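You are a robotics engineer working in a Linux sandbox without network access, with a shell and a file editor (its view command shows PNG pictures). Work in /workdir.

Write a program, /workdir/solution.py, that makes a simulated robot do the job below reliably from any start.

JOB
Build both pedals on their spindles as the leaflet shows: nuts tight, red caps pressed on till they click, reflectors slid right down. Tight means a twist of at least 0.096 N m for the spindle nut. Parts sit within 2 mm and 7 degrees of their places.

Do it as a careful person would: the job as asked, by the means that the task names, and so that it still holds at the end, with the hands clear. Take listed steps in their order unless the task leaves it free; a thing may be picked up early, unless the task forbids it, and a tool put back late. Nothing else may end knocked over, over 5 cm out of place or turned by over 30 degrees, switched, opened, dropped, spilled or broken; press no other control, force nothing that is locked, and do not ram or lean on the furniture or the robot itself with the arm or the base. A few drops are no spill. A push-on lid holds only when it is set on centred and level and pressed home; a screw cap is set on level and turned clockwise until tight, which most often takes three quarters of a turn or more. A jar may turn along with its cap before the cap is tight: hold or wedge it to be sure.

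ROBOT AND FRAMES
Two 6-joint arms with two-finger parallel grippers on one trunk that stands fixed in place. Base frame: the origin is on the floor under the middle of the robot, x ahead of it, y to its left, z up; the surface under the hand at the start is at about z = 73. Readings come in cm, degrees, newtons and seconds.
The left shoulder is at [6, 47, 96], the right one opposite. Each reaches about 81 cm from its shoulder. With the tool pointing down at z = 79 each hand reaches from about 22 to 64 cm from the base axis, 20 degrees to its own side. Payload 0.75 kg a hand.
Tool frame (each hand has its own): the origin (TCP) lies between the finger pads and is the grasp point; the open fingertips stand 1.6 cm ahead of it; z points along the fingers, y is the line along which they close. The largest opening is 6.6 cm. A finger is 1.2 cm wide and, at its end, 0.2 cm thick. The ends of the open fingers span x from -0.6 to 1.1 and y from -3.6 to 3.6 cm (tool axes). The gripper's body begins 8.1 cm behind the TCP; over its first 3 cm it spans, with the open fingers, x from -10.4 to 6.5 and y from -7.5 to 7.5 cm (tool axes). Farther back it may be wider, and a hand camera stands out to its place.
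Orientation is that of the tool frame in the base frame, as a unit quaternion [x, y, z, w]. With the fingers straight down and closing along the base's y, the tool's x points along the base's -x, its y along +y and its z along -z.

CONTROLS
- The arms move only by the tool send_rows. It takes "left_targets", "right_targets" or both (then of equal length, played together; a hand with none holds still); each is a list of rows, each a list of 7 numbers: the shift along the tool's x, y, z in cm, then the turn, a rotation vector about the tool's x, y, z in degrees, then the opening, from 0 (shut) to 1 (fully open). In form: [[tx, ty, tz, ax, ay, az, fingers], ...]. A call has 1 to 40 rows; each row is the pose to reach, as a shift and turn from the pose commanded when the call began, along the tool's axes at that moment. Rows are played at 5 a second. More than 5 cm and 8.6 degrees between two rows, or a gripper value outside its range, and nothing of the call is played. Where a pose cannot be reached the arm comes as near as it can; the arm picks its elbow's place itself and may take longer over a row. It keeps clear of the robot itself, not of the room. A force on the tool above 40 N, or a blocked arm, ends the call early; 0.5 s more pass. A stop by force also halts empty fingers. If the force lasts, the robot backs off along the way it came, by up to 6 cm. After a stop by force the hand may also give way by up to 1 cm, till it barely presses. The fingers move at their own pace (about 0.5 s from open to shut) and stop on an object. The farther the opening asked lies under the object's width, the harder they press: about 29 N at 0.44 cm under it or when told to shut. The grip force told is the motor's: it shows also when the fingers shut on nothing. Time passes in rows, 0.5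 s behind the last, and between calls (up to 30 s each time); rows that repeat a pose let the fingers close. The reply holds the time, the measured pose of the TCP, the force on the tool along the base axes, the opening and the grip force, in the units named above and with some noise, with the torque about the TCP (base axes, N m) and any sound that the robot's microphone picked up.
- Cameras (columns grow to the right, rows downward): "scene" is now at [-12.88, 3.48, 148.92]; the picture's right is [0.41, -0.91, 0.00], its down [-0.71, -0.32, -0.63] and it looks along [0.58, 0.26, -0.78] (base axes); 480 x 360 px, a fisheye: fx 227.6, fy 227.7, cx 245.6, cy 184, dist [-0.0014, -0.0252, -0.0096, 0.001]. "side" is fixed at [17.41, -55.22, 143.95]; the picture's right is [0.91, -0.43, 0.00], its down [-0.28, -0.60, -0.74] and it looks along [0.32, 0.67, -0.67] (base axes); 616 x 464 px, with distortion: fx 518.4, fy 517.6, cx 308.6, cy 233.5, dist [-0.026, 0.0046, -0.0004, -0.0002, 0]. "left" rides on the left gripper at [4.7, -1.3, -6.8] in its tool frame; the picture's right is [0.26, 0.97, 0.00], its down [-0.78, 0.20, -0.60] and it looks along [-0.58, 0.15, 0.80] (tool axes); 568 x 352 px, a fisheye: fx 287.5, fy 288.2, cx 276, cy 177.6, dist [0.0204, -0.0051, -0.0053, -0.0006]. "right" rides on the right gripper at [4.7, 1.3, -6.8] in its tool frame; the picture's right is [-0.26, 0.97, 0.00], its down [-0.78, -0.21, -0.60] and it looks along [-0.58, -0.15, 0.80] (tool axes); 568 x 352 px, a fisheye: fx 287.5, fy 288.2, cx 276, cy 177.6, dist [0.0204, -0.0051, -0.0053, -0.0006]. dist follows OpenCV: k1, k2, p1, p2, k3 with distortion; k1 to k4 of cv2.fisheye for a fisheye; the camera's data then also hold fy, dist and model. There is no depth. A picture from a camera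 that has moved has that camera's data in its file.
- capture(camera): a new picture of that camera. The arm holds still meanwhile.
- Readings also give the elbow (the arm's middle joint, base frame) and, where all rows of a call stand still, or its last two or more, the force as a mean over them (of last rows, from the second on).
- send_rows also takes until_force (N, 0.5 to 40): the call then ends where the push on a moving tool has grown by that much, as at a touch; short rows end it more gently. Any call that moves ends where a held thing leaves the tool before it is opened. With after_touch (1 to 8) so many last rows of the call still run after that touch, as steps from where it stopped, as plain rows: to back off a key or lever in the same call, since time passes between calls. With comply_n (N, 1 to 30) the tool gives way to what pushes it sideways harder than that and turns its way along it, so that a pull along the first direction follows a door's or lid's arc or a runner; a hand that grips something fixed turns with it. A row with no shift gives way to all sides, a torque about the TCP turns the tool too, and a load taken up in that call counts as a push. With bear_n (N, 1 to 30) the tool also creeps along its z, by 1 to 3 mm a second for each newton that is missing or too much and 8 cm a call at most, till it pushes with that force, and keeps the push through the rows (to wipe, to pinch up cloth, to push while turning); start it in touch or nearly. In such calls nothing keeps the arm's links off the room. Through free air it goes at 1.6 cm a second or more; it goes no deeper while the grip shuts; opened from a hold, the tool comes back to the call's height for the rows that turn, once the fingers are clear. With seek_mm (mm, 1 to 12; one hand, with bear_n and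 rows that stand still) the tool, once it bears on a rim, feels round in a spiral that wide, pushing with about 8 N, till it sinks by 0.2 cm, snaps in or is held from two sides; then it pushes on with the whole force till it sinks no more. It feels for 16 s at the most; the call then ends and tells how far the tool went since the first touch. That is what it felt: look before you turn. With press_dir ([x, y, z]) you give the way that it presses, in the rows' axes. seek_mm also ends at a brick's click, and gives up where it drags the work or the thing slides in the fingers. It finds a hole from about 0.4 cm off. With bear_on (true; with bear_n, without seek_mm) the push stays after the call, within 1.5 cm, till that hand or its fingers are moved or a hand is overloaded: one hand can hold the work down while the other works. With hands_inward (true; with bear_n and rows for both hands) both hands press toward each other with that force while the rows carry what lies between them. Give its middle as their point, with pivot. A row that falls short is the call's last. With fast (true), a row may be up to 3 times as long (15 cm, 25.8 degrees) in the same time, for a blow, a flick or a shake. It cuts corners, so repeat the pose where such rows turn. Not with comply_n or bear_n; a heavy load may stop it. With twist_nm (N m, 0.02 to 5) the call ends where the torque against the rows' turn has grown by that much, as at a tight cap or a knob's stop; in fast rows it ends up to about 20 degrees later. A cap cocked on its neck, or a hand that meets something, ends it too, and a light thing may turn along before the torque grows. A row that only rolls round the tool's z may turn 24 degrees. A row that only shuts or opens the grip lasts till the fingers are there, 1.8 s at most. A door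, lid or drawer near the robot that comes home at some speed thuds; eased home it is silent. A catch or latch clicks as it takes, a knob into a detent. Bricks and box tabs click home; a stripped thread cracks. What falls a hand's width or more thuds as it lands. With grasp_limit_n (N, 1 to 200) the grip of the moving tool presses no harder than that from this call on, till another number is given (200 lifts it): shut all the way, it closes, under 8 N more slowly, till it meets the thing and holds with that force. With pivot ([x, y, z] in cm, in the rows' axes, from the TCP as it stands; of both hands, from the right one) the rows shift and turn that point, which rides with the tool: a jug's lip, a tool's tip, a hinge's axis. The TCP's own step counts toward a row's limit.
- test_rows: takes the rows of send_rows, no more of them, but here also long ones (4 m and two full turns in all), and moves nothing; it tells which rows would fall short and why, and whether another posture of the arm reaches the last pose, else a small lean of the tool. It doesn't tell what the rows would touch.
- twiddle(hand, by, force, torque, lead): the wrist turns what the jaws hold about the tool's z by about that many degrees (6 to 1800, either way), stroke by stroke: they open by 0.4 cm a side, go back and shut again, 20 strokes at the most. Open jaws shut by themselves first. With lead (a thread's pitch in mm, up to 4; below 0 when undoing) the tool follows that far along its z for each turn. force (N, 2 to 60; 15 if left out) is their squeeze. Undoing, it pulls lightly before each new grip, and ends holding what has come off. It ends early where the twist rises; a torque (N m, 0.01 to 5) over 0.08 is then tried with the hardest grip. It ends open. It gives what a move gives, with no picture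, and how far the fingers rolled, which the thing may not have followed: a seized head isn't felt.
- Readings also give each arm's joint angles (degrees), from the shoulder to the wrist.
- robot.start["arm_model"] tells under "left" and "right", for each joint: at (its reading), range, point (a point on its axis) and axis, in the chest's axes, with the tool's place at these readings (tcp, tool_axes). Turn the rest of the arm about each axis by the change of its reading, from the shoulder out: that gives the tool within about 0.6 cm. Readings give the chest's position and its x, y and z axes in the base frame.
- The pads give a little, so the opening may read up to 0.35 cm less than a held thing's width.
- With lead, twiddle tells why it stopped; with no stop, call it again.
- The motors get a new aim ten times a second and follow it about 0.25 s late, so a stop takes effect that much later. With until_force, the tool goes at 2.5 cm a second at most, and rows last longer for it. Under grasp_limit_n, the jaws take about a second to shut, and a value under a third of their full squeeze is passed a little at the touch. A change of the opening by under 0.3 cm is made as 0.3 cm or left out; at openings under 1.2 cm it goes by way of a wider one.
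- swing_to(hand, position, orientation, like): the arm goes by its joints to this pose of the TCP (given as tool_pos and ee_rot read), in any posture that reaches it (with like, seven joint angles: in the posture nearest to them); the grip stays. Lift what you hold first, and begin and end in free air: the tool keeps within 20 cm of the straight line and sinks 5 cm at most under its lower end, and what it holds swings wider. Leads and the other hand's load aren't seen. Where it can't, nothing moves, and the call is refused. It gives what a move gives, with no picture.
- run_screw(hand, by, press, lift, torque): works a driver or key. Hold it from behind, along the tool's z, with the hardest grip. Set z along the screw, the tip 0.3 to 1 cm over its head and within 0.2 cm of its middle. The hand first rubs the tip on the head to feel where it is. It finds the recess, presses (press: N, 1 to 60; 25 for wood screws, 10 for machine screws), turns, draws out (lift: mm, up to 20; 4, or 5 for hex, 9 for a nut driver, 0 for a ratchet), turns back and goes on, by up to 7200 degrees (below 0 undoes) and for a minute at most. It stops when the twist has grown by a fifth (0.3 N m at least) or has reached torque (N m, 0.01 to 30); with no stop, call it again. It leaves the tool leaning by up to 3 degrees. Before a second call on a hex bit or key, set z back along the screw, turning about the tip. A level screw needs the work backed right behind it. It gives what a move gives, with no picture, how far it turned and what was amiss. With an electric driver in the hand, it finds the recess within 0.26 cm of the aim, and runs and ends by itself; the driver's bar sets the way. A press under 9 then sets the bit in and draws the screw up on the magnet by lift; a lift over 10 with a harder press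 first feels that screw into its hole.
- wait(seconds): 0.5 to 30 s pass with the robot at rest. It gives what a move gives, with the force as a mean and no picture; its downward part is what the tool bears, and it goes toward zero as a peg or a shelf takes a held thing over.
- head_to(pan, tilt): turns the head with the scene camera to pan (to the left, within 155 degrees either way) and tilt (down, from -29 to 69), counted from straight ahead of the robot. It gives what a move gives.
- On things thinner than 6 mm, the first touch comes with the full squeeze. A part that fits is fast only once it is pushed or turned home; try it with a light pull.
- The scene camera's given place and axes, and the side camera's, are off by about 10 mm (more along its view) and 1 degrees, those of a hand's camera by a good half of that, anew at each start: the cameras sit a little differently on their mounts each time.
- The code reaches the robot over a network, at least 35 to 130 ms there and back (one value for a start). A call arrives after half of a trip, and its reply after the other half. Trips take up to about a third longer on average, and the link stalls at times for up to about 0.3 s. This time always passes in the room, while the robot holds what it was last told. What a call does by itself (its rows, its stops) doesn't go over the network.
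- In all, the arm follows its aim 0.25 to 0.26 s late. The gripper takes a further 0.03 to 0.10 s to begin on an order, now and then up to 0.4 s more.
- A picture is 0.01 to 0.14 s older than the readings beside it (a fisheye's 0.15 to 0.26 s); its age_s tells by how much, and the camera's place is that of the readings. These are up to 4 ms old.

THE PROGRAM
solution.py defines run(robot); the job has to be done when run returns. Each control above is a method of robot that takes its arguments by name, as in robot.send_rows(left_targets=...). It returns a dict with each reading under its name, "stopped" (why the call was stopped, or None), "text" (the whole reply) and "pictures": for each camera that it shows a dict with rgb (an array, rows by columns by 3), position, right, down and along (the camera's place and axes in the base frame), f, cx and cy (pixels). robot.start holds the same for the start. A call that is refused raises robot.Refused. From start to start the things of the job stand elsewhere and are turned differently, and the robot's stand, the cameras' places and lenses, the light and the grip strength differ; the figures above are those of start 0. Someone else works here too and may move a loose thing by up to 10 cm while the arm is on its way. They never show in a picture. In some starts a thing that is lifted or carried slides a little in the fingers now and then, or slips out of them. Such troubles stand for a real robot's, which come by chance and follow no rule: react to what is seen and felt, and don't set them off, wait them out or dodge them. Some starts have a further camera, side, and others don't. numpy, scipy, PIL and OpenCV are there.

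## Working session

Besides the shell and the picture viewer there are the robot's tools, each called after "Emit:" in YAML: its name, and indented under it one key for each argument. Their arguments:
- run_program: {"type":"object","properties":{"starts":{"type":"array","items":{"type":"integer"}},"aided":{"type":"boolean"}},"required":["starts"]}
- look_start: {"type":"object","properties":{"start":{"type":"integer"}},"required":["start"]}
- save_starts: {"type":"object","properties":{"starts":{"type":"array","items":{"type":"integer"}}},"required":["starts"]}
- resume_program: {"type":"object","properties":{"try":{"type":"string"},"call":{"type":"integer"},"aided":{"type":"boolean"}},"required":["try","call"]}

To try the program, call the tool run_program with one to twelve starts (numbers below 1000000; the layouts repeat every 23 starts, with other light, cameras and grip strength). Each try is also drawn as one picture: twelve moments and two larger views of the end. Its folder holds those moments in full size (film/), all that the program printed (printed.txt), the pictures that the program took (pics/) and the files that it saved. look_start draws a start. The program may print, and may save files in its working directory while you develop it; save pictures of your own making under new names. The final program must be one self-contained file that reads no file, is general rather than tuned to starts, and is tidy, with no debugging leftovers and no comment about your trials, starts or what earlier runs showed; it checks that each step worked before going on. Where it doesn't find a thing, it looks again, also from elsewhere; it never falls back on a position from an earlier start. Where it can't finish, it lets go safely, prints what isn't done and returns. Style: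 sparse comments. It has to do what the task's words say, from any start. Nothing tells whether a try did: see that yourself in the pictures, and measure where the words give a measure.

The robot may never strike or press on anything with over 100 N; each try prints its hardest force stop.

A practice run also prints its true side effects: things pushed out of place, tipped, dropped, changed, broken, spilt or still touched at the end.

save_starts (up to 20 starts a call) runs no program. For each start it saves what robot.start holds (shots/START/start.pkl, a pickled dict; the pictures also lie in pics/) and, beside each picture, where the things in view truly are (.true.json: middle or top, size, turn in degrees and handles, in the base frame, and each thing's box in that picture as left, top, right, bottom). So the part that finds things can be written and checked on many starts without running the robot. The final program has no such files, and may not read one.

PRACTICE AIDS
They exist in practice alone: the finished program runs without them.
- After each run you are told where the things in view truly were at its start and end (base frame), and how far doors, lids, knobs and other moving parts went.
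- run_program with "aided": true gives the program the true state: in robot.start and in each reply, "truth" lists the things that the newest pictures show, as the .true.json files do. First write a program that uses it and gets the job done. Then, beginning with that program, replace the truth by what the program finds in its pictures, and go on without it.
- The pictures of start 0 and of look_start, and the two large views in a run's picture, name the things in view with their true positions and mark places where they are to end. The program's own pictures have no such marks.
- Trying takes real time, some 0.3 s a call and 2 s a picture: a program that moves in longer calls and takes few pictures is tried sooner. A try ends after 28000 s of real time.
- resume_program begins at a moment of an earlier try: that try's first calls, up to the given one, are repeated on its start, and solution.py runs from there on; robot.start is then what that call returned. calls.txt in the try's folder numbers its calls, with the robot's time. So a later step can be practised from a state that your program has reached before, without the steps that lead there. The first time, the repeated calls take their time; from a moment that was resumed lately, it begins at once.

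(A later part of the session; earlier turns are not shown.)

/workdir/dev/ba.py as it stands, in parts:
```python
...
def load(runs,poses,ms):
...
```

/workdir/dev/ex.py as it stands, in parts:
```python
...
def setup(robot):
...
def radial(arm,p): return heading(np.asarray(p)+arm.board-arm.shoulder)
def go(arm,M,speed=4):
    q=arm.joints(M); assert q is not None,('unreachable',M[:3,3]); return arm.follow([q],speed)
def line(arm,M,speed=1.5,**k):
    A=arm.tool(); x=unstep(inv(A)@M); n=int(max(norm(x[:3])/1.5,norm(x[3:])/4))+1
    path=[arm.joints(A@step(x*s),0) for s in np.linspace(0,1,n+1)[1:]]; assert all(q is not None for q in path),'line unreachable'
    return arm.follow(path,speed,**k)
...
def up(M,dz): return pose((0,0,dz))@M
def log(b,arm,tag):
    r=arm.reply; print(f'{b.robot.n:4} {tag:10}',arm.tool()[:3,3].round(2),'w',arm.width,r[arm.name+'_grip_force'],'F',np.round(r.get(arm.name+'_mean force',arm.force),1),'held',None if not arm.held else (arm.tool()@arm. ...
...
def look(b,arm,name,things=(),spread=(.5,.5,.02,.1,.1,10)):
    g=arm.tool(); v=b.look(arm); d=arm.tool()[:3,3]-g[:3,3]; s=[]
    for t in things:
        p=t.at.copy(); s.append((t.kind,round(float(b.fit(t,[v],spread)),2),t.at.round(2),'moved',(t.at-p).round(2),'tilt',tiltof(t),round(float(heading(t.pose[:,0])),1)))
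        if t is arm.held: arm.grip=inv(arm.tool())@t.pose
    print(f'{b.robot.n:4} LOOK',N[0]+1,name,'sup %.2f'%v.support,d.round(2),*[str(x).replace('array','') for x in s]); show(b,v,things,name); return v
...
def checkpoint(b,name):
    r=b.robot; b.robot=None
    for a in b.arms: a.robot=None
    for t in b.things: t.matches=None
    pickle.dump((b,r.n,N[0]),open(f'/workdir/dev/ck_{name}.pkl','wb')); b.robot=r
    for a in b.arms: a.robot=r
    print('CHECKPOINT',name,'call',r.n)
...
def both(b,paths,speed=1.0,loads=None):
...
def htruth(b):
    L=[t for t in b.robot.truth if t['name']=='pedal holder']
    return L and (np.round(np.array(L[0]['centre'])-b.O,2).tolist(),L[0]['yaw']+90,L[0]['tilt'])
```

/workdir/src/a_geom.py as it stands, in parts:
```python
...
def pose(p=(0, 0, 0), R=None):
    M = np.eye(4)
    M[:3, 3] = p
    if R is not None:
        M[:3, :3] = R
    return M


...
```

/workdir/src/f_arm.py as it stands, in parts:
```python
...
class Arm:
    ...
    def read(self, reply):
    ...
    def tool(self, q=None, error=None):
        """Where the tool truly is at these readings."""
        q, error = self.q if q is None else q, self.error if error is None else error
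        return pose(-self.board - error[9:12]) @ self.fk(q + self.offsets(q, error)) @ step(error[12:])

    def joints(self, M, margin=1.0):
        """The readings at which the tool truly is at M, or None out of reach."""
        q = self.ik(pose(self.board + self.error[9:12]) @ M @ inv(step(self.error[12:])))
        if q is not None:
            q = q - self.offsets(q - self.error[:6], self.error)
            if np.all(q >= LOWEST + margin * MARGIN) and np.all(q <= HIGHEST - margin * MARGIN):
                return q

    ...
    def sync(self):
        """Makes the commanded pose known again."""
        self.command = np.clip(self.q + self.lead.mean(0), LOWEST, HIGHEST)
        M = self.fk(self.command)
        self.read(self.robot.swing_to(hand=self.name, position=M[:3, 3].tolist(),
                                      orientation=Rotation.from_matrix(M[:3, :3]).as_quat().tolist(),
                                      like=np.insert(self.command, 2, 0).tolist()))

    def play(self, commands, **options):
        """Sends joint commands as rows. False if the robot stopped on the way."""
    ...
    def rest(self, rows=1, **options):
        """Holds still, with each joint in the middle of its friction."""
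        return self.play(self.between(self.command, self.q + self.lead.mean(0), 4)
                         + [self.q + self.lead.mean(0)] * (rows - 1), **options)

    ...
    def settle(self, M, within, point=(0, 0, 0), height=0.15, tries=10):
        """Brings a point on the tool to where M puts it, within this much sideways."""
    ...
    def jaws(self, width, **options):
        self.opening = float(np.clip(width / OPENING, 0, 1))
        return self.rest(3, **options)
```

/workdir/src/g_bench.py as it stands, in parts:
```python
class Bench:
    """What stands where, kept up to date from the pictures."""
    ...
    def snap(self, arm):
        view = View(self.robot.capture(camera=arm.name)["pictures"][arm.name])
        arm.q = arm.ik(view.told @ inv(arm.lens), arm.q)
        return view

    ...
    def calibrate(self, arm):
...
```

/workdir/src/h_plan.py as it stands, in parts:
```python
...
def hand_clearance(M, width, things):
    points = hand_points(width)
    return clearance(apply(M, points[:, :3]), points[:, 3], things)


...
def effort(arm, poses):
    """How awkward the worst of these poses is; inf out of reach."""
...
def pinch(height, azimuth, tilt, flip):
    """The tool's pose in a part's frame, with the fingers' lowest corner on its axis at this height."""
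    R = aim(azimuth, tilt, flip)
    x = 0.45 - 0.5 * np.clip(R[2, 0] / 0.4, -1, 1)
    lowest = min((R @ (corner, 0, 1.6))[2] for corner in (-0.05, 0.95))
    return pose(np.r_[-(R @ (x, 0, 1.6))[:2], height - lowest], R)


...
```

```bash
cd /workdir && cat src/f_arm.py src/g_bench.py src/h_plan.py dev/lib.py dev/pm.py dev/mont.py dev/zoom.py
```

```text
UPPER_ARM, FOREARM, WRIST = np.array([5.955, 0, 30]), 30.0, 19.97
LOWEST, HIGHEST = np.array([-170, -95, 28, -170, 12, -174.5]), np.array([170, 69, 170, 170, 124, 174.5])
MARGIN = np.array([0, 2, 2, 2, 2, 2])
OPENING = 6.6
# How far a command leads a joint that moves backward, and one that moves forward.
LEAD = np.array([[-0.18, -2.8, -0.6, -0.3, -0.4, -0.35], [0.18, -0.45, 0.1, 0.3, 0.2, 0.35]])
LEAD_LIMITS = LEAD - [0.1, 1.0, 0.4, 0.2, 0.3, 0.2], LEAD + [0.1, 0.8, 0.4, 0.2, 0.3, 0.2]
STIFFNESS = np.array([1.0, 4.5, 4.2, 0.25, 1.0, 0.15])  # N m per degree
# Joint offsets, their share that grows with reach, the board's place, and what is left at the tool.
SPREAD = np.r_[np.full(6, 2.0), 0.5, 0.5, 0.5, 1.0, 1.0, 0.5, np.full(3, 0.12), np.full(3, 0.25)]


class Arm:
    """One arm: kinematics, the error of its readings, and moves that allow for the joints' friction."""

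    def __init__(self, robot, name):
        self.robot, self.name, self.side = robot, name, 1 if name == "left" else -1
        self.shoulder = np.round(np.add(robot.start["arm_model"][name]["point"][1], robot.start["chest position"]), 1)
        self.read(robot.start)
        self.lens = inv(self.fk(self.q)) @ View(robot.start["pictures"][name]).told
        self.mount, self.board = self.lens, np.zeros(3)
        self.error, self.cover, self.seen_at = np.zeros(len(SPREAD)), np.diag(SPREAD ** 2), self.q
        self.lead = LEAD
        self.command, self.opening = None, self.width / OPENING
        self.held = self.grip = None

    def read(self, reply):
        def marks(q):
            return np.r_[q / 6, self.fk(q)[:3, 3], self.links(q)[0]]

        q = np.delete(reply[self.name + "_joint angles"], 2)
        slopes = np.array([marks(q + e) - marks(q) for e in 0.01 * np.eye(6)]).T / 0.01
        told = np.r_[q / 6, reply[self.name + "_tool_pos"], reply[self.name + "_elbow"]]
        self.q = q + np.linalg.lstsq(slopes, told - marks(q), rcond=None)[0]
        self.width, self.force = reply[self.name + "_width"], np.array(reply[self.name + "_force"])
        self.reply = reply

    def links(self, q):
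        turn = rz(-self.side * q[0])
        elbow = self.shoulder + turn @ ry(q[1]) @ UPPER_ARM
        forearm = turn @ ry(q[1] + q[2] - 90)
        return elbow, elbow + FOREARM * forearm[:, 0], forearm

    def fk(self, q):
        _, wrist, forearm = self.links(q)
        R = forearm @ rx(-self.side * q[3]) @ ry(q[4]) @ rx(-self.side * q[5]) @ ry(90)
        return pose(wrist + WRIST * R[:, 2], R)

    def ik(self, M, otherwise=None):
        w = M[:3, 3] - WRIST * M[:3, 2] - self.shoulder
        d, upper = norm(w), norm(UPPER_ARM)
        if not 10 < d < upper + FOREARM - 0.02:
            return otherwise
        rise = np.arcsin(w[2] / d)
        lean = 90 - (rise + np.arccos((upper ** 2 + d * d - FOREARM ** 2) / (2 * upper * d))) / DEG
        drop = (np.arccos((FOREARM ** 2 + d * d - upper ** 2) / (2 * FOREARM * d)) - rise) / DEG
        W = (rz(heading(w)) @ ry(drop)).T @ M[:3, :3] @ ry(-90)
        q1 = lean - heading(UPPER_ARM[[2, 0]])
        return np.array([-self.side * heading(w), q1, drop + 90 - q1, -self.side * heading((-W[2, 0], W[1, 0])),
                         angle(W[:, 0], EX), -self.side * heading((W[0, 2], W[0, 1]))])

    def offsets(self, q, error):
        levers = np.sin((np.cumsum(q[[1, 2, 4]]) + [11, 0, 0]) * DEG)
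        sag = np.cumsum(levers[::-1])[::-1] / [3, 2, 1] * error[6:9]
        return error[:6] + [0, sag[0], sag[1], 0, sag[2], 0]

    def tool(self, q=None, error=None):
        """Where the tool truly is at these readings."""
        q, error = self.q if q is None else q, self.error if error is None else error
        return pose(-self.board - error[9:12]) @ self.fk(q + self.offsets(q, error)) @ step(error[12:])

    def joints(self, M, margin=1.0):
        """The readings at which the tool truly is at M, or None out of reach."""
        q = self.ik(pose(self.board + self.error[9:12]) @ M @ inv(step(self.error[12:])))
        if q is not None:
            q = q - self.offsets(q - self.error[:6], self.error)
            if np.all(q >= LOWEST + margin * MARGIN) and np.all(q <= HIGHEST - margin * MARGIN):
                return q

    def camera_slopes(self):
        here = inv(self.tool() @ self.mount)
        return np.array([unstep(here @ self.tool(error=self.error + e) @ self.mount)
                         for e in 1e-3 * np.eye(len(SPREAD))]).T / 1e-3

    def age(self):
        """What was learnt about the error at the tool fades as the arm moves on."""
        keep = np.ones(len(SPREAD))
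        keep[12:] = 0.9 * np.exp(-norm(self.q - self.seen_at) / 25)
        self.error, self.seen_at = self.error * keep, self.q
        self.cover = self.cover * np.outer(keep, keep) + np.diag((1 - keep ** 2) * SPREAD ** 2)

    def learn(self, camera, information):
        A = self.camera_slopes()
        gain = np.linalg.solve(np.linalg.inv(self.cover) + A.T @ information @ A, A.T @ information)
        self.error = self.error + gain @ unstep(inv(self.tool() @ self.mount) @ camera)
        self.cover = (np.eye(len(SPREAD)) - gain @ A) @ self.cover

    def sync(self):
        """Makes the commanded pose known again."""
        self.command = np.clip(self.q + self.lead.mean(0), LOWEST, HIGHEST)
        M = self.fk(self.command)
        self.read(self.robot.swing_to(hand=self.name, position=M[:3, 3].tolist(),
                                      orientation=Rotation.from_matrix(M[:3, :3]).as_quat().tolist(),
                                      like=np.insert(self.command, 2, 0).tolist()))

    def play(self, commands, **options):
        """Sends joint commands as rows. False if the robot stopped on the way."""
        for first in range(0, len(commands), 40):
            part = np.clip(commands[first:first + 40], LOWEST - [0, 5, 4, 4, 4, 0.4], HIGHEST + [0, 0.9, 4, 4, 1.9, 0.4])
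            start = inv(self.fk(self.command))
            rows = [unstep(start @ self.fk(q)).tolist() + [float(self.opening)] for q in part]
            self.read(self.robot.send_rows(**{self.name + "_targets": rows}, **options))
            self.command = part[-1]
            if self.reply["stopped"]:
                print(self.name, "arm stopped:", self.reply["stopped"])
                self.sync()
                return False
        return True

    def between(self, a, b, speed):
        """Joint commands from a to b in steps of at most this many cm and 1.7 times as many degrees."""
        marks = [self.fk(a + (b - a) * s) for s in np.linspace(0, 1, 9)]
        moves = np.array([unstep(inv(M) @ N) for M, N in zip(marks, marks[1:])])
        n = 8 * max(norm(moves[:, :3]).max() / speed, norm(moves[:, 3:]).max() / (1.7 * speed))
        return [a + (b - a) * s for s in np.linspace(0, 1, int(n) + 2)[1:]]

    def follow(self, path, speed=4.0, load=None, **options):
        """Leads the joints through these readings, each one ahead by its friction.

        Without a load the move is taken to be free, and it teaches that friction.
        """
        commands, last = [self.command], self.q
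        for q in path:
            way = np.sign(q - last) * (np.abs(q - last) > [0.02, 0.07, 0.1, 0.15, 0.1, 0.2])
            lead = self.lead.mean(0) + way * np.diff(self.lead, axis=0)[0] / 2
            commands += self.between(commands[-1], q + lead + (0 if load is None else load), speed)
            last = q
        if not self.play(commands[1:], **options):
            return False
        if load is None:
            change = np.clip(last - self.q, -0.4, 0.4) * [0.2, 0.35, 0.2, 0.1, 0.1, 0.1]
            self.lead = np.clip(self.lead + change * [way < 0, way > 0], *LEAD_LIMITS)
        return True

    def rest(self, rows=1, **options):
        """Holds still, with each joint in the middle of its friction."""
        return self.play(self.between(self.command, self.q + self.lead.mean(0), 4)
                         + [self.q + self.lead.mean(0)] * (rows - 1), **options)

    def nudge(self, M, point=(0, 0, 0), load=None):
        """A small move to M. Only three joints take up what a point on the tool is off sideways."""
        q = self.joints(M, 0)
        if q is None:
            return False
        q = np.where(np.abs(q - self.q) < [0, 0, 0.7, 1.0, 0, 1.0], self.q, q)
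        here = apply(self.tool(q), point)
        slopes = np.array([apply(self.tool(q + e), point) - here for e in 0.01 * np.eye(6)]).T / 0.01
        free = np.array([1, 1, 0.05, 0.05, 1, 0.05])
        change = np.linalg.lstsq(np.vstack([slopes * free, 0.03 * np.eye(6)]), np.r_[apply(M, point) - here, np.zeros(6)],
                                 rcond=None)[0]
        return self.follow([q + free * change], 0.25, load)

    def settle(self, M, within, point=(0, 0, 0), height=0.15, tries=10):
        """Brings a point on the tool to where M puts it, within this much sideways."""
        for _ in range(tries):
            miss = apply(M, point) - apply(self.tool(), point)
            level = abs(miss[2]) < height
            if level and norm(miss[:2]) < within and norm(rotvec(M[:3, :3] @ self.tool()[:3, :3].T)) < 1.2:
                return True
            if not self.nudge(pose((0, 0, -miss[2] * (1 if level else 0.15))) @ M, point):
                break
        return False

    def strain(self, force, point, torque=(0, 0, 0)):
        """How far the commands must lead the joints to push with this force at this point."""
        here = self.tool()
        moves = np.array([unstep(self.tool(self.q + e) @ inv(here)) for e in 0.01 * np.eye(6)]) / 0.01
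        speeds = (moves[:, :3] / DEG + np.cross(moves[:, 3:], point)) / 100
        return (speeds @ force + moves[:, 3:] @ torque) / STIFFNESS

    def jaws(self, width, **options):
        self.opening = float(np.clip(width / OPENING, 0, 1))
        return self.rest(3, **options)
class Bench:
    """What stands where, kept up to date from the pictures."""

    def __init__(self, robot):
        self.robot = robot
        self.arms = [Arm(robot, name) for name in HANDS]
        self.jig = Thing("jig", MODELS["jig"], np.eye(4))
        self.holder = Thing("holder", MODELS["holder"], np.eye(4))
        self.things = [self.jig, self.holder]
        self.steady = [self.jig, self.holder]

    def add(self, kind, M):
        self.things.append(Thing(kind, MODELS[kind], M))
        return self.things[-1]

    def carry(self):
        for arm in self.arms:
            if arm.held:
                arm.held.pose = arm.tool() @ arm.grip

    def snap(self, arm):
        view = View(self.robot.capture(camera=arm.name)["pictures"][arm.name])
        arm.q = arm.ik(view.told @ inv(arm.lens), arm.q)
        return view

    def look(self, arm, view=None):
        """Takes a picture and finds the camera's place in it from the things that stand still."""
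        if view is None:
            arm.rest()
            view = self.snap(arm)
        view.hidden = finger_mask(view, arm.mount, arm.width)
        arm.age()
        guess = view.pose = arm.tool() @ arm.mount
        A = arm.camera_slopes()
        cover = A @ arm.cover @ A.T
        prior = 4 * np.linalg.inv(cover)
        doubt = 5 * np.sqrt(np.trace(cover[3:, 3:])) + 15 * np.sqrt(np.trace(cover[:3, :3]))
        for span in [s for s in (45, 30, 20, 13, 8, 5) if s < 3 * doubt] + [4, 3]:
            if arm.held:
                arm.held.pose = view.pose @ inv(arm.mount) @ arm.grip
            matches = [Match(view, thing, self.things).search(span) for thing in self.steady]
            J = np.vstack([m.camera_slopes() for m in matches])
            x, left = solve(J, np.concatenate([m.misses() for m in matches]), prior,
                            unstep(inv(guess) @ view.pose), span)
            view.pose = view.pose @ step(x)
        view.matches = matches
        view.support = np.sum(np.abs(left) < 1) / max(sum(len(m.points) for m in matches), 40)
        if view.support > 0.35:
            arm.learn(view.pose, J.T @ (J * robust(left, 1.2)[:, None]) / 4)
        view.pose = arm.tool() @ arm.mount
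        self.carry()
        return view

    def fit(self, thing, views, spread, spans=(12, 8, 5, 4, 3)):
        """Refines a thing's pose; spread gives the doubt in it along and about the board's axes.

        Returns the share of its edges that agree with the views.
        """
        guess = thing.pose
        R = np.kron(np.eye(2), guess[:3, :3])
        prior = R.T @ np.diag(2 / np.square(spread)) @ R
        for span in spans:
            matches = [Match(view, thing, self.things, 2.5).search(span) for view in views]
            x, left = solve(np.vstack([m.thing_slopes() for m in matches]),
                            np.concatenate([m.misses() for m in matches]), prior,
                            unstep(inv(guess) @ thing.pose), span)
            thing.pose = thing.pose @ step(x)
        thing.matches = matches
        return np.sum(np.abs(left) < 1.2) / max(sum(len(m.points) for m in matches), 12)

    def calibrate(self, arm):
        shots = []
        for width in (OPENING, 3.2):
            arm.jaws(width)
            shots.append((self.snap(arm), arm.width))
        arm.mount, support = fit_mount(shots, arm.lens)
        self.look(arm, shots[-1][0])
        return support
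def hand_points(width):
    """Points on the gripper (tool axes) and the room that each one needs."""
    rows = []
    for back in np.r_[0, 0.4, 0.9, np.arange(1.5, 8.4, 0.75)]:
        xs = np.linspace(-0.05 - 0.36 * back, 0.95 + 0.2 * back, int(3 + 0.7 * back))
        ys = width / 2 + np.array([0.1 * back, min(0.22 + 0.44 * back, 3.1)])
        rows += [(x, s * y, 1.6 - back, min(0.2 * back, 0.6)) for x in xs for y in ys for s in (1, -1)]
    rows += itertools.product((-3, -1.5, 0, 1.5, 3), np.arange(-7, 7.1, 1.4), (-8.5, -11), [1.2])
    rows += [(x, y, z, 1.1) for x, z in ((-4.5, -8.7), (-6, -8.7), (-7.5, -8.7), (-9, -9.2), (-10, -9.8), (-9, -12.5),
                                         (4.7, -7.2), (6, -7.4), (6, -9.5)) for y in (-2.2, -0.7, 0.7, 2.2)]
    rows += [(0, 0, z, 4.5) for z in (-14, -17, -20)]
    return np.array(rows)


def clearance(points, room, things):
    least = np.min(points[:, 2] - TABLE - room)
    for thing in things:
        local = apply(inv(thing.pose), points)
        close = norm(local) < thing.model.radius + room + least
        if close.any():
            least = min(least, np.min(thing.model.distance(local[close]) - room[close]))
    return least


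def hand_clearance(M, width, things):
    points = hand_points(width)
    return clearance(apply(M, points[:, :3]), points[:, 3], things)


def up(M, height):
    return pose((0, 0, height)) @ M


def radial(arm, point):
    return heading(point + arm.board - arm.shoulder)


def effort(arm, poses):
    """How awkward the worst of these poses is; inf out of reach."""
    worst = 0
    for M in poses:
        q = arm.joints(M)
        if q is None:
            return np.inf
        worst = max(worst, (max(75 - q[2], 0) / 28) ** 2 + (max(38 - q[4], 0) / 16) ** 2
                    + (max(abs(q[5]) - 160, 0) / 12) ** 2 + (q[3] / 110) ** 2)
    return worst


def pinch(height, azimuth, tilt, flip):
    """The tool's pose in a part's frame, with the fingers' lowest corner on its axis at this height."""
    R = aim(azimuth, tilt, flip)
    x = 0.45 - 0.5 * np.clip(R[2, 0] / 0.4, -1, 1)
    lowest = min((R @ (corner, 0, 1.6))[2] for corner in (-0.05, 0.95))
    return pose(np.r_[-(R @ (x, 0, 1.6))[:2], height - lowest], R)


def best_clear(options, things, widths, rises):
    """The cheapest (cost, pose) at which the hand has room, also on its way down."""
    best = np.inf, None
    for cost, M in sorted(options, key=lambda option: option[0]):
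        if cost >= best[0]:
            break
        room = min(hand_clearance(up(M, rise), width, things) for rise in rises for width in widths)
        if room > 0 and cost + 2 * max(0.1 - room, 0) < best[0]:
            best = cost + 2 * max(0.1 - room, 0), M
    return best


def raised(arm, M, height):
    """A pose like M at this height or above, drawn in toward the shoulder as far as reach asks."""
    M = up(M, max(height - M[2, 3], 0))
    inward = pose(rz(radial(arm, M[:3, 3])) @ (-0.7, 0, 0))
    for _ in range(25):
        if arm.joints(M, 0.5) is not None:
            return M
        M = inward @ M


def straight(arm, A, B):
    x = unstep(inv(A) @ B)
    n = int(max(norm(x[:3]) / 1.5, norm(x[3:]) / 4)) + 1
    return [q for q in (arm.joints(A @ step(x * s), 0) for s in np.linspace(0, 1, n + 1)[1:]) if q is not None]
import glob,pickle,sys,time
for _f in sorted(glob.glob('/workdir/src/*.py')): exec(compile(open(_f).read(),_f,'exec'))
np.set_printoptions(precision=3,suppress=True,linewidth=200)
def rpose(r,h): return pose(r[h+'_tool_pos'],Rotation.from_quat(r[h+'_ee_rot']).as_matrix())
from lib import *
P0=dict(hh=1.0,ys=5.25,sr=0.4,tip=10.8,hexr=0.8,hexh=1.9,colr=0.7,colh=2.2,px=7.5,py=21.0,pr=0.42,ph=2.2,bpr=0.6,
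 stx=1.2,sty=0.8,sth=1.3,lx0=-17.2,lx1=-15.3,ly=3.8,hx=4.5,hy=10.5,bx0=-17.5,bx1=13.5,by=40,
 hubr=1.25,hubh=6.55,spr=1.12,barw=0.75,bt0=5.0,bt1=6.0,bb1=1.0,bb0=0.0,ex0=3.2,ex1=3.5,ex2=4.35,ew=0.95,et=6.0,eb=0.0,sw=0.75,lw=0.5,lx=4.15,wx=3.0,borer=0.45,
 rt=0.3,rw=0.7,nr=0.9,nh=0.9,ni=0.45,cr=1.3,ch=2.2,br=0.95,b1=0.84,b2=0.58,b3=0.42)
def models(p):
    g=type('P',(),p)
    sh=[box((g.bx0,g.bx1),(-g.by,g.by),(TABLE,0),'rim',top='wood'),box((-g.hx,g.hx),(-g.hy,g.hy),(0,g.hh),'slate',top='green'),box((g.lx0,g.lx1),(-g.ly,g.ly),(0,0.02),'paper')]
    for s in (1,-1):
        sh+=[cylinder(0,s*g.ys,g.sr,(g.colh,9.7),'none'),cylinder(0,s*g.ys,g.sr,(9.7,g.tip),'steel'),cylinder(0,s*g.ys,g.hexr,(g.hh,g.hexh),'steel'),cylinder(0,s*g.ys,g.colr,(g.hexh,g.colh),'steel'),
             cylinder(g.px,s*g.py,g.pr,(0,g.ph),'peg'),cylinder(-3,s*16.5,g.bpr,(0,.8),'peg')]
        for y in (24.5,30): sh.append(box((-4-g.stx,-4+g.stx),(s*y-g.sty,s*y+g.sty),(0,g.sth),'peg'))
    b=[cylinder(0,0,g.hubr,(0,g.hubh),'black'),cylinder(0,0,g.spr,(g.hubh,7),'black')]
    for s in (1,-1):
        b+=[box((s*1,s*g.ex0),(-g.barw,g.barw),(g.bt0,g.bt1),'black'),box((s*1,s*g.ex0),(-g.barw,g.barw),(g.bb0,g.bb1),'black'),
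            box((s*g.wx,s*g.ex1),(-g.ew,g.ew),(g.eb,g.et),'black'),box((s*g.ex1,s*g.ex2),(-g.ew,g.ew),(g.eb,g.eb+.3),'black')]
        for t in (1,-1): b+=[box((s*g.ex1,s*g.lx),(t*g.sw,t*g.ew),(g.eb,g.et),'black'),box((s*g.lx,s*g.ex2),(t*g.lw,t*g.ew),(g.eb,g.et),'black')]
    return {'jig':Model(sh),'pedal body':Model(b),'amber reflector':Model([box((-g.rt,g.rt),(-g.rw,g.rw),(0,5.6),'amber')]),
      'spindle nut':Model([cylinder(0,0,g.nr,(0,g.nh),'brass',rings=((g.ni,'none'),))]),'dust cap':Model([cylinder(0,0,g.cr,(0,g.ch),'red')]),
      'pedal bearing':Model([cylinder(0,0,g.br,(0,.6),'none',top='shine',rings=((g.b1,'blue'),(g.b2,'shine'),(g.b3,'none')))])}
NOM={'left':pose([4.74,-1.26,-6.76],Rotation.from_matrix([[.2553,-.7752,-.577],[.9669,.205,.1525],[0,-.5967,.8024]]).as_matrix()),
     'right':pose([4.74,1.26,-6.76],Rotation.from_matrix([[-.2553,-.7752,-.577],[.9669,-.205,-.1525],[0,-.5967,.8024]]).as_matrix())}
def truth_things(truth,ms):
    y0=np.mean([t['centre'][1] for t in truth if t['name']=='pedal bearing']); O=np.array([58.5,y0,74.2]); out=[Thing('jig',ms['jig'],np.eye(4))]
    for t in truth:
        if t['name'] in ms and t['tilt'] in (0,180):
            out.append(Thing(t['name'],ms[t['name']],pose(np.array(t['centre'])-O-[0,0,t['size'][2]/2],rz(t['yaw']))))
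            out[-1].pose[2,3]=t['foot_top_z'][0]-74.2
    return out,O
def track(v,things,spans,sig=(2,2,2,4,4,4)):
    P=v.pose; prior=np.diag(1/np.array(sig,float)**2)*4
    for span in spans:
        ms=[Match(v,t,things).search(span) for t in things]
        x,left=solve(np.vstack([m.camera_slopes() for m in ms]),np.concatenate([m.misses() for m in ms]),prior,unstep(inv(P)@v.pose),span)
        v.pose=v.pose@step(x)
    return ms
def draw(v,ms,s=1):
    im=v.rgb[...,::-1].astype(np.uint8).copy(); im[cv2.morphologyEx(v.hidden.astype(np.uint8),cv2.MORPH_GRADIENT,np.ones((2,2)))>0]=(255,0,255)
    im=cv2.resize(im,None,fx=s,fy=s,interpolation=cv2.INTER_CUBIC)
    for m in ms:
        uv=v.project(apply(m.thing.pose,m.points)); e=np.full(len(uv),9.); e[m.found]=np.abs(m.misses())
        for p,a in zip(uv,e): cv2.circle(im,(int((p[0]+.5)*s),int((p[1]+.5)*s)),1,(0,255,0) if a<.8 else (255,0,0) if a>8 else (0,0,255),-1)
    return im
def sheet(ims,cols,fn='/tmp/a.png'):
    H=max(i.shape[0] for i in ims);W=max(i.shape[1] for i in ims); M=np.zeros(((len(ims)+cols-1)//cols*H,cols*W,3),np.uint8)
    for k,i in enumerate(ims): M[k//cols*H:k//cols*H+i.shape[0],k%cols*W:k%cols*W+i.shape[1]]=i
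    cv2.imwrite(fn,M)

def wire(v,things,box_,s,gam=.7):
    x0,y0,x1,y1=box_; im=(255*(v.rgb[y0:y1,x0:x1,::-1]/255.)**gam).astype(np.uint8); im=cv2.resize(im,None,fx=s,fy=s,interpolation=cv2.INTER_CUBIC)
    for t in things:
        eye=v.pose[:3,3]; P=apply(t.pose,t.model.edge_points(apply(inv(t.pose),eye))[0]); d,_,_=cast(things,eye,unit(P-eye))
        for p in (v.project(P[d>norm(P-eye)-.1])+.5-[x0,y0])*s:
            if 0<=p[0]<im.shape[1] and 0<=p[1]<im.shape[0]: cv2.circle(im,(int(p[0]),int(p[1])),1,(255,255,0),-1)
    return im
def around(v,P,r):
    u=v.project(np.array(P,float)).astype(int); u=np.clip(u,r,v.size-r); return (u[0]-r,u[1]-r,u[0]+r,u[1]+r)
import sys, cv2, numpy as np
# usage: mont.py out scale cols files... ; file may carry :x0,y0,x1,y1
out, sc, cols = sys.argv[1], float(sys.argv[2]), int(sys.argv[3])
ims=[]
for a in sys.argv[4:]:
    f,*c=a.split(':'); im=cv2.imread(f)
    if c:
        x0,y0,x1,y1=map(int,c[0].split(',')); im=im[y0:y1,x0:x1]
    im=cv2.resize(im,None,fx=sc,fy=sc,interpolation=cv2.INTER_CUBIC if sc>1 else cv2.INTER_AREA)
    cv2.putText(im,f.split('/')[-1][:-4],(4,14),0,0.45,(0,255,255),1)
    ims.append(im)
H=max(i.shape[0] for i in ims);W=max(i.shape[1] for i in ims)
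rows=(len(ims)+cols-1)//cols
M=np.zeros((rows*H,cols*W,3),np.uint8)
for k,i in enumerate(ims): M[k//cols*H:k//cols*H+i.shape[0],k%cols*W:k%cols*W+i.shape[1]]=i
cv2.imwrite(out,M)
import sys,cv2,numpy as np
# zoom.py out scale gamma cols file:x0,y0,x1,y1 ...   (with pixel grid ticks)
out,s,gam,cols=sys.argv[1],float(sys.argv[2]),float(sys.argv[3]),int(sys.argv[4]); ims=[]
for a in sys.argv[5:]:
    f,c=a.split(':'); x0,y0,x1,y1=map(int,c.split(','))
    im=(255*(cv2.imread(f)[y0:y1,x0:x1]/255.)**gam).astype(np.uint8)
    im=cv2.resize(im,None,fx=s,fy=s,interpolation=cv2.INTER_CUBIC)
    st=20 if s>=2 else 40
    for x in range((x0//st+1)*st,x1,st):
        for y in range((y0//st+1)*st,y1,st): cv2.circle(im,(int((x-x0+.5)*s),int((y-y0+.5)*s)),1,(255,255,0),-1)
        if x%(2*st)==0: cv2.putText(im,str(x),(int((x-x0)*s)-12,12),0,.4,(255,0,0),1)
    for y in range((y0//st+1)*st,y1,st): cv2.putText(im,str(y),(0,int((y-y0)*s)+4),0,.4,(255,0,0),1)
    ims.append(im)
H=max(i.shape[0] for i in ims);W=max(i.shape[1] for i in ims)
M=np.zeros(((len(ims)+cols-1)//cols*H,cols*W,3),np.uint8)
for k,i in enumerate(ims): M[k//cols*H:k//cols*H+i.shape[0],k%cols*W:k%cols*W+i.shape[1]]=i
cv2.imwrite(out,M)
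```

View /workdir/start0/pics/000_side.png

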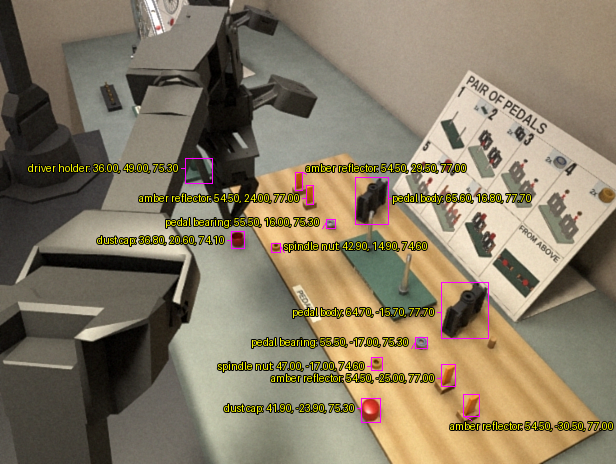

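View /workdir/start0/pics/000_scene.png

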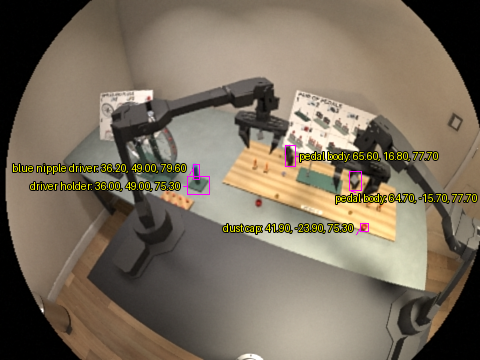

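```bash
cd /workdir && cat > dev/t6.py <<'E'
from ex import *
class R: start=pickle.load(open('/workdir/shots/0/start.pkl','rb'))
b=Bench(R)
print([a.shoulder for a in b.arms])
for y0 in (-5.5,4.5):
  a=b.arms[0]; a.board=np.array([58.5,y0,74.2]); S=np.array([0,6.2,0]); print('y0',y0,'radial',radial(a,S))
  for flip in (True,False):
    for az in (-10,-20,-30,-60,-70):
      for tl in (30,40):
        G=pose(S)@pinch(2.2,az,tl,flip)@pose((0,0,.5)); L=[]
        for f in (0,.5,1):
            M=pose((-14.5*f,-y0*f,0))@G; q=a.ik(pose(a.board)@M); L.append(None if q is None else q.round(0).astype(int).tolist())
        print(flip,az,tl,L)
E
python dev/t6.py; tail -30 runs/025_start0/printed.txt
```

```text
[array([ 6., 47., 96.]), array([  6., -47.,  96.])]
y0 -5.5 radial -41.40922434502791
True -10 30 [None, [50, 54, 63, -29, 42, -122], [55, 43, 87, -39, 34, -106]]
True -10 40 [[48, 69, 38, -34, 45, -123], [52, 52, 72, -50, 34, -101], [57, 43, 93, -65, 32, -79]]
True -20 30 [[45, 75, 21, -15, 57, -150], [48, 52, 68, -24, 36, -135], [53, 41, 90, -36, 27, -117]]
True -20 40 [[46, 65, 46, -29, 35, -135], [50, 50, 77, -50, 25, -109], [55, 41, 97, -72, 23, -81]]
True -30 30 [[43, 71, 30, -9, 50, -163], [47, 51, 70, -16, 31, -151], [51, 40, 93, -29, 21, -134]]
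True -30 40 [[44, 62, 51, -19, 29, -152], [48, 49, 80, -43, 17, -125], [52, 39, 100, -80, 14, -83]]
True -60 30 [[38, 73, 25, 13, 54, 153], [41, 51, 70, 18, 32, 147], [44, 40, 94, 25, 19, 143]]
True -60 40 [[37, 64, 48, 27, 33, 139], [40, 49, 80, 45, 18, 121], [43, 39, 101, 84, 11, 83]]
True -70 30 [None, [39, 53, 67, 25, 37, 132], [42, 41, 92, 34, 25, 123]]
True -70 40 [[35, 68, 41, 33, 42, 126], [37, 51, 76, 50, 27, 107], [40, 40, 99, 75, 19, 82]]
False -10 30 [None, [50, 55, 61, -28, 43, 56], [54, 43, 85, -37, 35, 72]]
False -10 40 [[48, 71, 33, -32, 48, 54], [52, 53, 70, -48, 35, 77], [57, 43, 92, -63, 32, 98]]
False -20 30 [None, [48, 53, 65, -23, 37, 43], [52, 42, 89, -35, 28, 60]]
False -20 40 [[46, 66, 43, -28, 38, 43], [50, 50, 75, -47, 26, 67], [55, 41, 96, -68, 23, 95]]
False -30 30 [[43, 77, 17, -8, 57, 16], [46, 52, 67, -15, 33, 27], [51, 41, 91, -27, 23, 43]]
False -30 40 [[44, 64, 48, -18, 31, 26], [47, 49, 78, -39, 18, 51], [52, 39, 99, -74, 14, 91]]
False -60 30 [None, [41, 52, 67, 17, 33, -31], [44, 40, 91, 22, 21, -35]]
False -60 40 [[37, 65, 44, 25, 35, -39], [40, 49, 78, 41, 20, -55], [43, 39, 100, 76, 11, -88]]
False -70 30 [None, [39, 54, 64, 24, 38, -46], [42, 41, 90, 32, 26, -54]]
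False -70 40 [[35, 69, 36, 31, 44, -51], [38, 51, 74, 47, 28, -70], [41, 40, 97, 71, 20, -93]]
y0 4.5 radial -34.66108945705895
True -10 30 [[39, 55, 63, -23, 38, -135], [46, 47, 78, -32, 34, -120], [55, 43, 87, -39, 34, -106]]
True -10 40 [[41, 52, 73, -47, 27, -112], [49, 46, 85, -59, 28, -93], [57, 43, 93, -65, 32, -79]]
True -20 30 [[37, 53, 66, -16, 33, -151], [45, 46, 81, -26, 28, -135], [53, 41, 90, -36, 27, -117]]
True -20 40 [[39, 50, 77, -40, 19, -128], [46, 44, 89, -61, 19, -100], [55, 41, 97, -72, 23, -81]]
True -30 30 [[36, 52, 68, -6, 30, -170], [43, 45, 83, -16, 24, -155], [51, 40, 93, -29, 21, -134]]
True -30 40 [[36, 49, 78, -17, 13, -159], [43, 43, 91, -55, 10, -115], [52, 39, 100, -80, 14, -83]]
True -60 30 [[30, 55, 63, 24, 38, 134], [36, 46, 81, 26, 28, 136], [44, 40, 94, 25, 19, 143]]
True -60 40 [[28, 52, 73, 47, 28, 111], [35, 44, 89, 61, 18, 101], [43, 39, 101, 84, 11, 83]]
True -70 30 [[28, 57, 58, 28, 45, 122], [35, 47, 78, 32, 34, 121], [42, 41, 92, 34, 25, 123]]
True -70 40 [[26, 55, 67, 48, 37, 102], [32, 46, 86, 59, 27, 93], [40, 40, 99, 75, 19, 82]]
False -10 30 [[39, 55, 60, -22, 40, 43], [46, 48, 75, -30, 35, 58], [54, 43, 85, -37, 35, 72]]
False -10 40 [[41, 52, 71, -44, 28, 65], [48, 46, 84, -56, 28, 84], [57, 43, 92, -63, 32, 98]]
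False -20 30 [[37, 54, 63, -15, 35, 27], [44, 47, 78, -25, 30, 43], [52, 42, 89, -35, 28, 60]]
False -20 40 [[38, 51, 74, -36, 20, 49], [46, 45, 87, -57, 20, 75], [55, 41, 96, -68, 23, 95]]
False -30 30 [[35, 53, 64, -5, 32, 9], [42, 46, 80, -15, 25, 24], [51, 41, 91, -27, 23, 43]]
False -30 40 [[36, 50, 76, -15, 15, 19], [43, 44, 90, -48, 11, 58], [52, 39, 99, -74, 14, 91]]
False -60 30 [[30, 56, 60, 23, 40, -44], [37, 46, 79, 24, 29, -42], [44, 40, 91, 22, 21, -35]]
False -60 40 [[29, 52, 71, 44, 29, -66], [35, 44, 88, 56, 19, -74], [43, 39, 100, 76, 11, -88]]
False -70 30 [[29, 58, 55, 27, 47, -56], [35, 48, 76, 30, 35, -57], [42, 41, 90, 32, 26, -54]]
False -70 40 [[27, 55, 65, 46, 38, -75], [33, 46, 84, 57, 28, -83], [41, 40, 97, 71, 20, -93]]
cal 0.9873417721518988
  10 LOOK 1 survey sup 0.93 [-0.07  0.02 -0.05]
  14 LOOK 2 survey sup 0.90 [ 0.08 -0.1   0.13]
  17 LOOK 3 survey sup 1.00 [-0.26  0.17 -0.03]
room 0.6669642872813983 inf
  22 LOOK 4 pre sup 0.82 [ 0.05  0.05 -0.14]
  28 spindle    [-0.49  6.8   3.39] w 1.84 29.0 F [ 2.4 -0.4 -0.1] held None
cal 1.0
  38 LOOK 5 survey sup 0.91 [0.2  0.01 0.03]
  42 LOOK 6 survey sup 0.83 [-0.04 -0.02 -0.05]
  45 LOOK 7 survey sup 0.99 [-0.2  -0.09  0.06]
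room 0.6669642872813988 inf
  50 LOOK 8 pre sup 0.75 [-0.03  0.04 -0.12]
  54 spindle    [-0.4  -6.63  3.73] w 1.84 28.8 F [ 5.8  3.8 -0.1] held None
0.1 [(array([-1.3,  0.2, -0.1]), array([13.8, -9. , -5. ])), (array([-1.3, -0.3, -0.1]), array([14.5,  8.2, -7.1]))] ([-1.2, 0.0, 5.4], 0.0, 0)
0.2 [(array([-2.7,  0.3, -0.2]), array([13.2, -7. , -5.7])), (array([-2.6, -0.3, -0.2]), array([14. ,  6.3, -6.6]))] ([-2.4, 0.0, 5.4], 0.0, 0)
Traceback (most recent call last):
  File "solution.py", line 15, in run
    both(b,[straight(a,a.tool(),pose(want*f)@M) for a,M in zip(b.arms,G)],.7); b.arms[1].play([b.arms[1].command]*2)
    ~~~~^^^^^^^^^^^^^^^^^^^^^^^^^^^^^^^^^^^^^^^^^^^^^^^^^^^^^^^^^^^^^^^^^^^^^
  File "/workdir/dev/ex.py", line 156, in both
    n=max(len(a.between(C[i],C[i+1],speed)) for a,C in zip(b.arms,cmds))
  File "/workdir/dev/ex.py", line 156, in <genexpr>
    n=max(len(a.between(C[i],C[i+1],speed)) for a,C in zip(b.arms,cmds))
                             ~^^^^^
IndexError: list index out of range
```

```bash
cd /workdir && cat > solution.py <<'E'
import sys; sys.path.insert(0,'/workdir/dev')
from ex import *
def run(robot):
    robot,b=setup(robot)
    def HG(arm,tl): return pose((0,arm.side*SPINDLE_Y,0))@pinch(2.0,-arm.side*60,tl,True)@pose((0,0,.5))
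    for arm in b.arms:
        arm.sync(); s=-arm.side
        def P(p,daz,tilt,flip): p=np.multiply(p,[1,s,1]); return pose(p,aim(radial(arm,p)+daz*s,tilt,flip))
        go(arm,P((-14,-18,22),25,25,True)); print('cal',b.calibrate(arm)); arm.opening=1
        for p,daz,tilt in (((-6,-15,19),20,35),((-2,-14,19),25,40)):
            go(arm,P(p,daz,tilt,True)); look(b,arm,'survey')
        G=HG(arm,38); arm.opening=3.2/OPENING
        A=G@pose((0,0,-5)); print('room',hand_clearance(G,3.2,b.things),effort(arm,[G,A,pose((-14,0,0))@HG(arm,24)])); go(arm,up(A,8)); line(arm,A,2); look(b,arm,'pre'); line(arm,G,1); arm.settle(G,.1,tries=4); arm.jaws(0); log(b,arm,'spindle')
    b.steady.remove(b.holder); want=np.array([-14.5,-b.O[1],0])
    fs=np.linspace(0,1,21)[1:]
    for part in np.split(fs,4):
        both(b,[[a.joints(pose(want*f)@HG(a,38-14*f),0) for f in part] for a in b.arms],.7); b.arms[1].play([b.arms[1].command]*2); f=part[-1]
        b.arms[0].read(b.arms[1].reply); b.snap(b.arms[1]); print(f,[((a.tool()[:3,3]-HG(a,38-14*f)[:3,3]).round(1),a.force) for a in b.arms],htruth(b))
    b.holder.pose=pose(np.mean([(a.tool()[:3,3]-HG(a,24)[:3,3])*[1,1,0] for a in b.arms],0))
    for arm in b.arms:
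        arm.rest(2); arm.jaws(3.2); line(arm,arm.tool()@pose((0,0,-5)),1.5); line(arm,up(arm.tool(),11),3)
        look(b,arm,'moved',[b.holder],(1,1,.01,.05,.05,5)); print(htruth(b))
    arm=b.arms[0]; p=np.array([-20,25,22]); go(arm,pose(p,aim(radial(arm,p)-25,10,True)))
    b.steady.append(b.holder); checkpoint(b,'moved')
E
```

```text
(no output)
```

Emit:
run_program:
  starts: [0]
  aided: true

```text
start 0: the program ran to its end; ended at 86 s after 67 calls; force stops 0; side effects: none; picture: runs/027_start0/film.png
truly, at the start (base frame, cm): pedal body middle [65.6, 16.8, 77.7], turned 28.0 degrees; pedal bearing middle [55.5, 16.0, 75.3], turned -90.0 degrees; amber reflector middle [54.5, 24.0, 77.0], turned -90.0 degrees; amber reflector middle [54.5, 29.5, 77.0], turned -90.0 degrees; pedal body middle [64.7, -15.7, 77.7], turned 19.0 degrees; pedal bearing middle [55.5, -17.0, 75.3], turned -90.0 degrees; amber reflector middle [54.5, -25.0, 77.0], turned -90.0 degrees; amber reflector middle [54.5, -30.5, 77.0], turned -90.0 degrees; spindle nut middle [42.9, 14.9, 74.6], turned 28.0 degrees; dust cap middle [36.8, 20.6, 74.1], turned -153.0 degrees; spindle nut middle [47.0, -17.0, 74.6], turned -90.0 degrees; dust cap middle [41.9, -23.9, 75.3], turned -177.0 degrees; blue nipple driver middle [36.2, 49.0, 79.6], turned -90.0 degrees; rim plug middle [25.3, 47.6, 75.2], turned -90.0 degrees; driver holder middle [36.0, 49.0, 75.3], turned -90.0 degrees; rim plug middle [21.7, 47.6, 75.2], turned -90.0 degrees
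truly, at the end (base frame, cm): pedal body middle [65.0, 16.8, 77.7], turned 28.0 degrees; pedal bearing middle [54.9, 16.0, 75.3], turned -90.0 degrees; amber reflector middle [53.9, 24.0, 77.0], turned -90.0 degrees; amber reflector middle [53.9, 29.5, 77.0], turned -90.0 degrees; pedal body middle [64.1, -15.7, 77.7], turned 19.0 degrees; pedal bearing middle [54.9, -17.0, 75.3], turned -90.0 degrees; amber reflector middle [53.8, -25.0, 77.0], turned -90.0 degrees; amber reflector middle [53.8, -30.5, 77.0], turned -90.0 degrees; spindle nut middle [42.3, 14.9, 74.6], turned 28.0 degrees; dust cap middle [36.8, 20.6, 74.1], turned -153.0 degrees; spindle nut middle [46.4, -17.0, 74.6], turned -90.0 degrees; dust cap middle [41.2, -23.9, 75.3], turned -177.0 degrees; pedal holder middle [44.7, -0.2, 79.6], turned -91.0 degrees; pedal parts board middle [55.8, -0.5, 74.7], turned -90.0 degrees; blue nipple driver middle [36.2, 49.0, 79.6], turned -90.0 degrees; driver holder middle [36.0, 49.0, 75.3], turned -90.0 degrees
cal 0.9912280701754386
   9 LOOK 1 survey sup 0.95 [ 0.05 -0.12 -0.2 ]
  12 LOOK 2 survey sup 0.87 [ 0.1  -0.05 -0.05]
room 0.20599462319663875 0.5486453552347977
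  16 LOOK 3 pre sup 0.85 [-0.12  0.06 -0.3 ]
  20 spindle    [-0.32  6.82  2.89] w 1.86 29.2 F [-8.7  4.4 -0.1] held None
cal 0.9953488372093023
  29 LOOK 4 survey sup 0.89 [ 0.27 -0.07 -0.06]
  32 LOOK 5 survey sup 0.86 [-0.02 -0.1  -0.05]
room 0.20599462319663875 0.6296007492264124
  36 LOOK 6 pre sup 0.89 [0.05 0.02 0.  ]
  42 spindle    [-0.3  -6.76  2.78] w 1.84 29.0 F [6.1 3.7 2. ] held None
0.25 [(array([-3.3,  0.3, -0.1]), array([14.2, -9. , -7.4])), (array([-3.4, -0.2, -0.1]), array([13.9,  8.5, -6.5]))] ([-3.2, 0.0, 5.4], 0.0, 0)
0.5 [(array([-6.8,  0.6, -0.1]), array([12.1, -7.4, -6.8])), (array([-6.8, -0.2, -0.1]), array([11.3,  6.5, -7.5]))] ([-6.5, 0.2, 5.4], 0.0, 0)
0.75 [(array([-10.4,   0.8,  -0.1]), array([ 9.7, -4.9, -5.9])), (array([-10.4,  -0.3,  -0.2]), array([ 8.9,  1.8, -8.2]))] ([-10.0, 0.3, 5.4], 0.0, 0)
1.0 [(array([-14.1,   1. ,  -0.1]), array([10.8, -5.2, -7.6])), (array([-14.1,  -0.3,  -0.2]), array([10.5,  3.3, -6.9]))] ([-13.6, 0.4, 5.4], 0.0, 0)
  60 LOOK 7 moved sup 0.86 [0.41 0.01 0.01] ('holder', 0.6, ([-13.29,   0.44,   0.  ]), 'moved', ([0.78, 0.08, 0.  ]), 'tilt', ([-0., -0.]), -0.9)
([-13.8, 0.3, 5.4], -1.0, 0)
  66 LOOK 8 moved sup 0.88 [ 0.39 -0.1  -0.21] ('holder', 0.77, ([-13.28,   0.44,   0.  ]), 'moved', ([0.01, 0.01, 0.  ]), 'tilt', ([-0., -0.]), -0.7)
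([-13.8, 0.3, 5.4], -1.0, 0)
CHECKPOINT moved call 67
```

```bash
cd /workdir; ls runs/027_start0 runs/027_start0/film; python dev/mont.py /tmp/a.png 0.55 2 runs/027_start0/v007_moved.png runs/027_start0/v008_moved.png
```

```text
runs/027_start0:
calls.txt
film
film.png
pics
printed.txt
solution.py
v001.pkl
v001_survey.png
v002.pkl
v002_survey.png
v003.pkl
v003_pre.png
v004.pkl
v004_survey.png
v005.pkl
v005_survey.png
v006.pkl
v006_pre.png
v007.pkl
v007_moved.png
v008.pkl
v008_moved.png

runs/027_start0/film:
00_0s.png
01_5s.png
02_16s.png
03_22s.png
04_35s.png
05_42s.png
06_53s.png
07_58s.png
08_71s.png
09_76s.png
10_86s.png
11_86s.png
```

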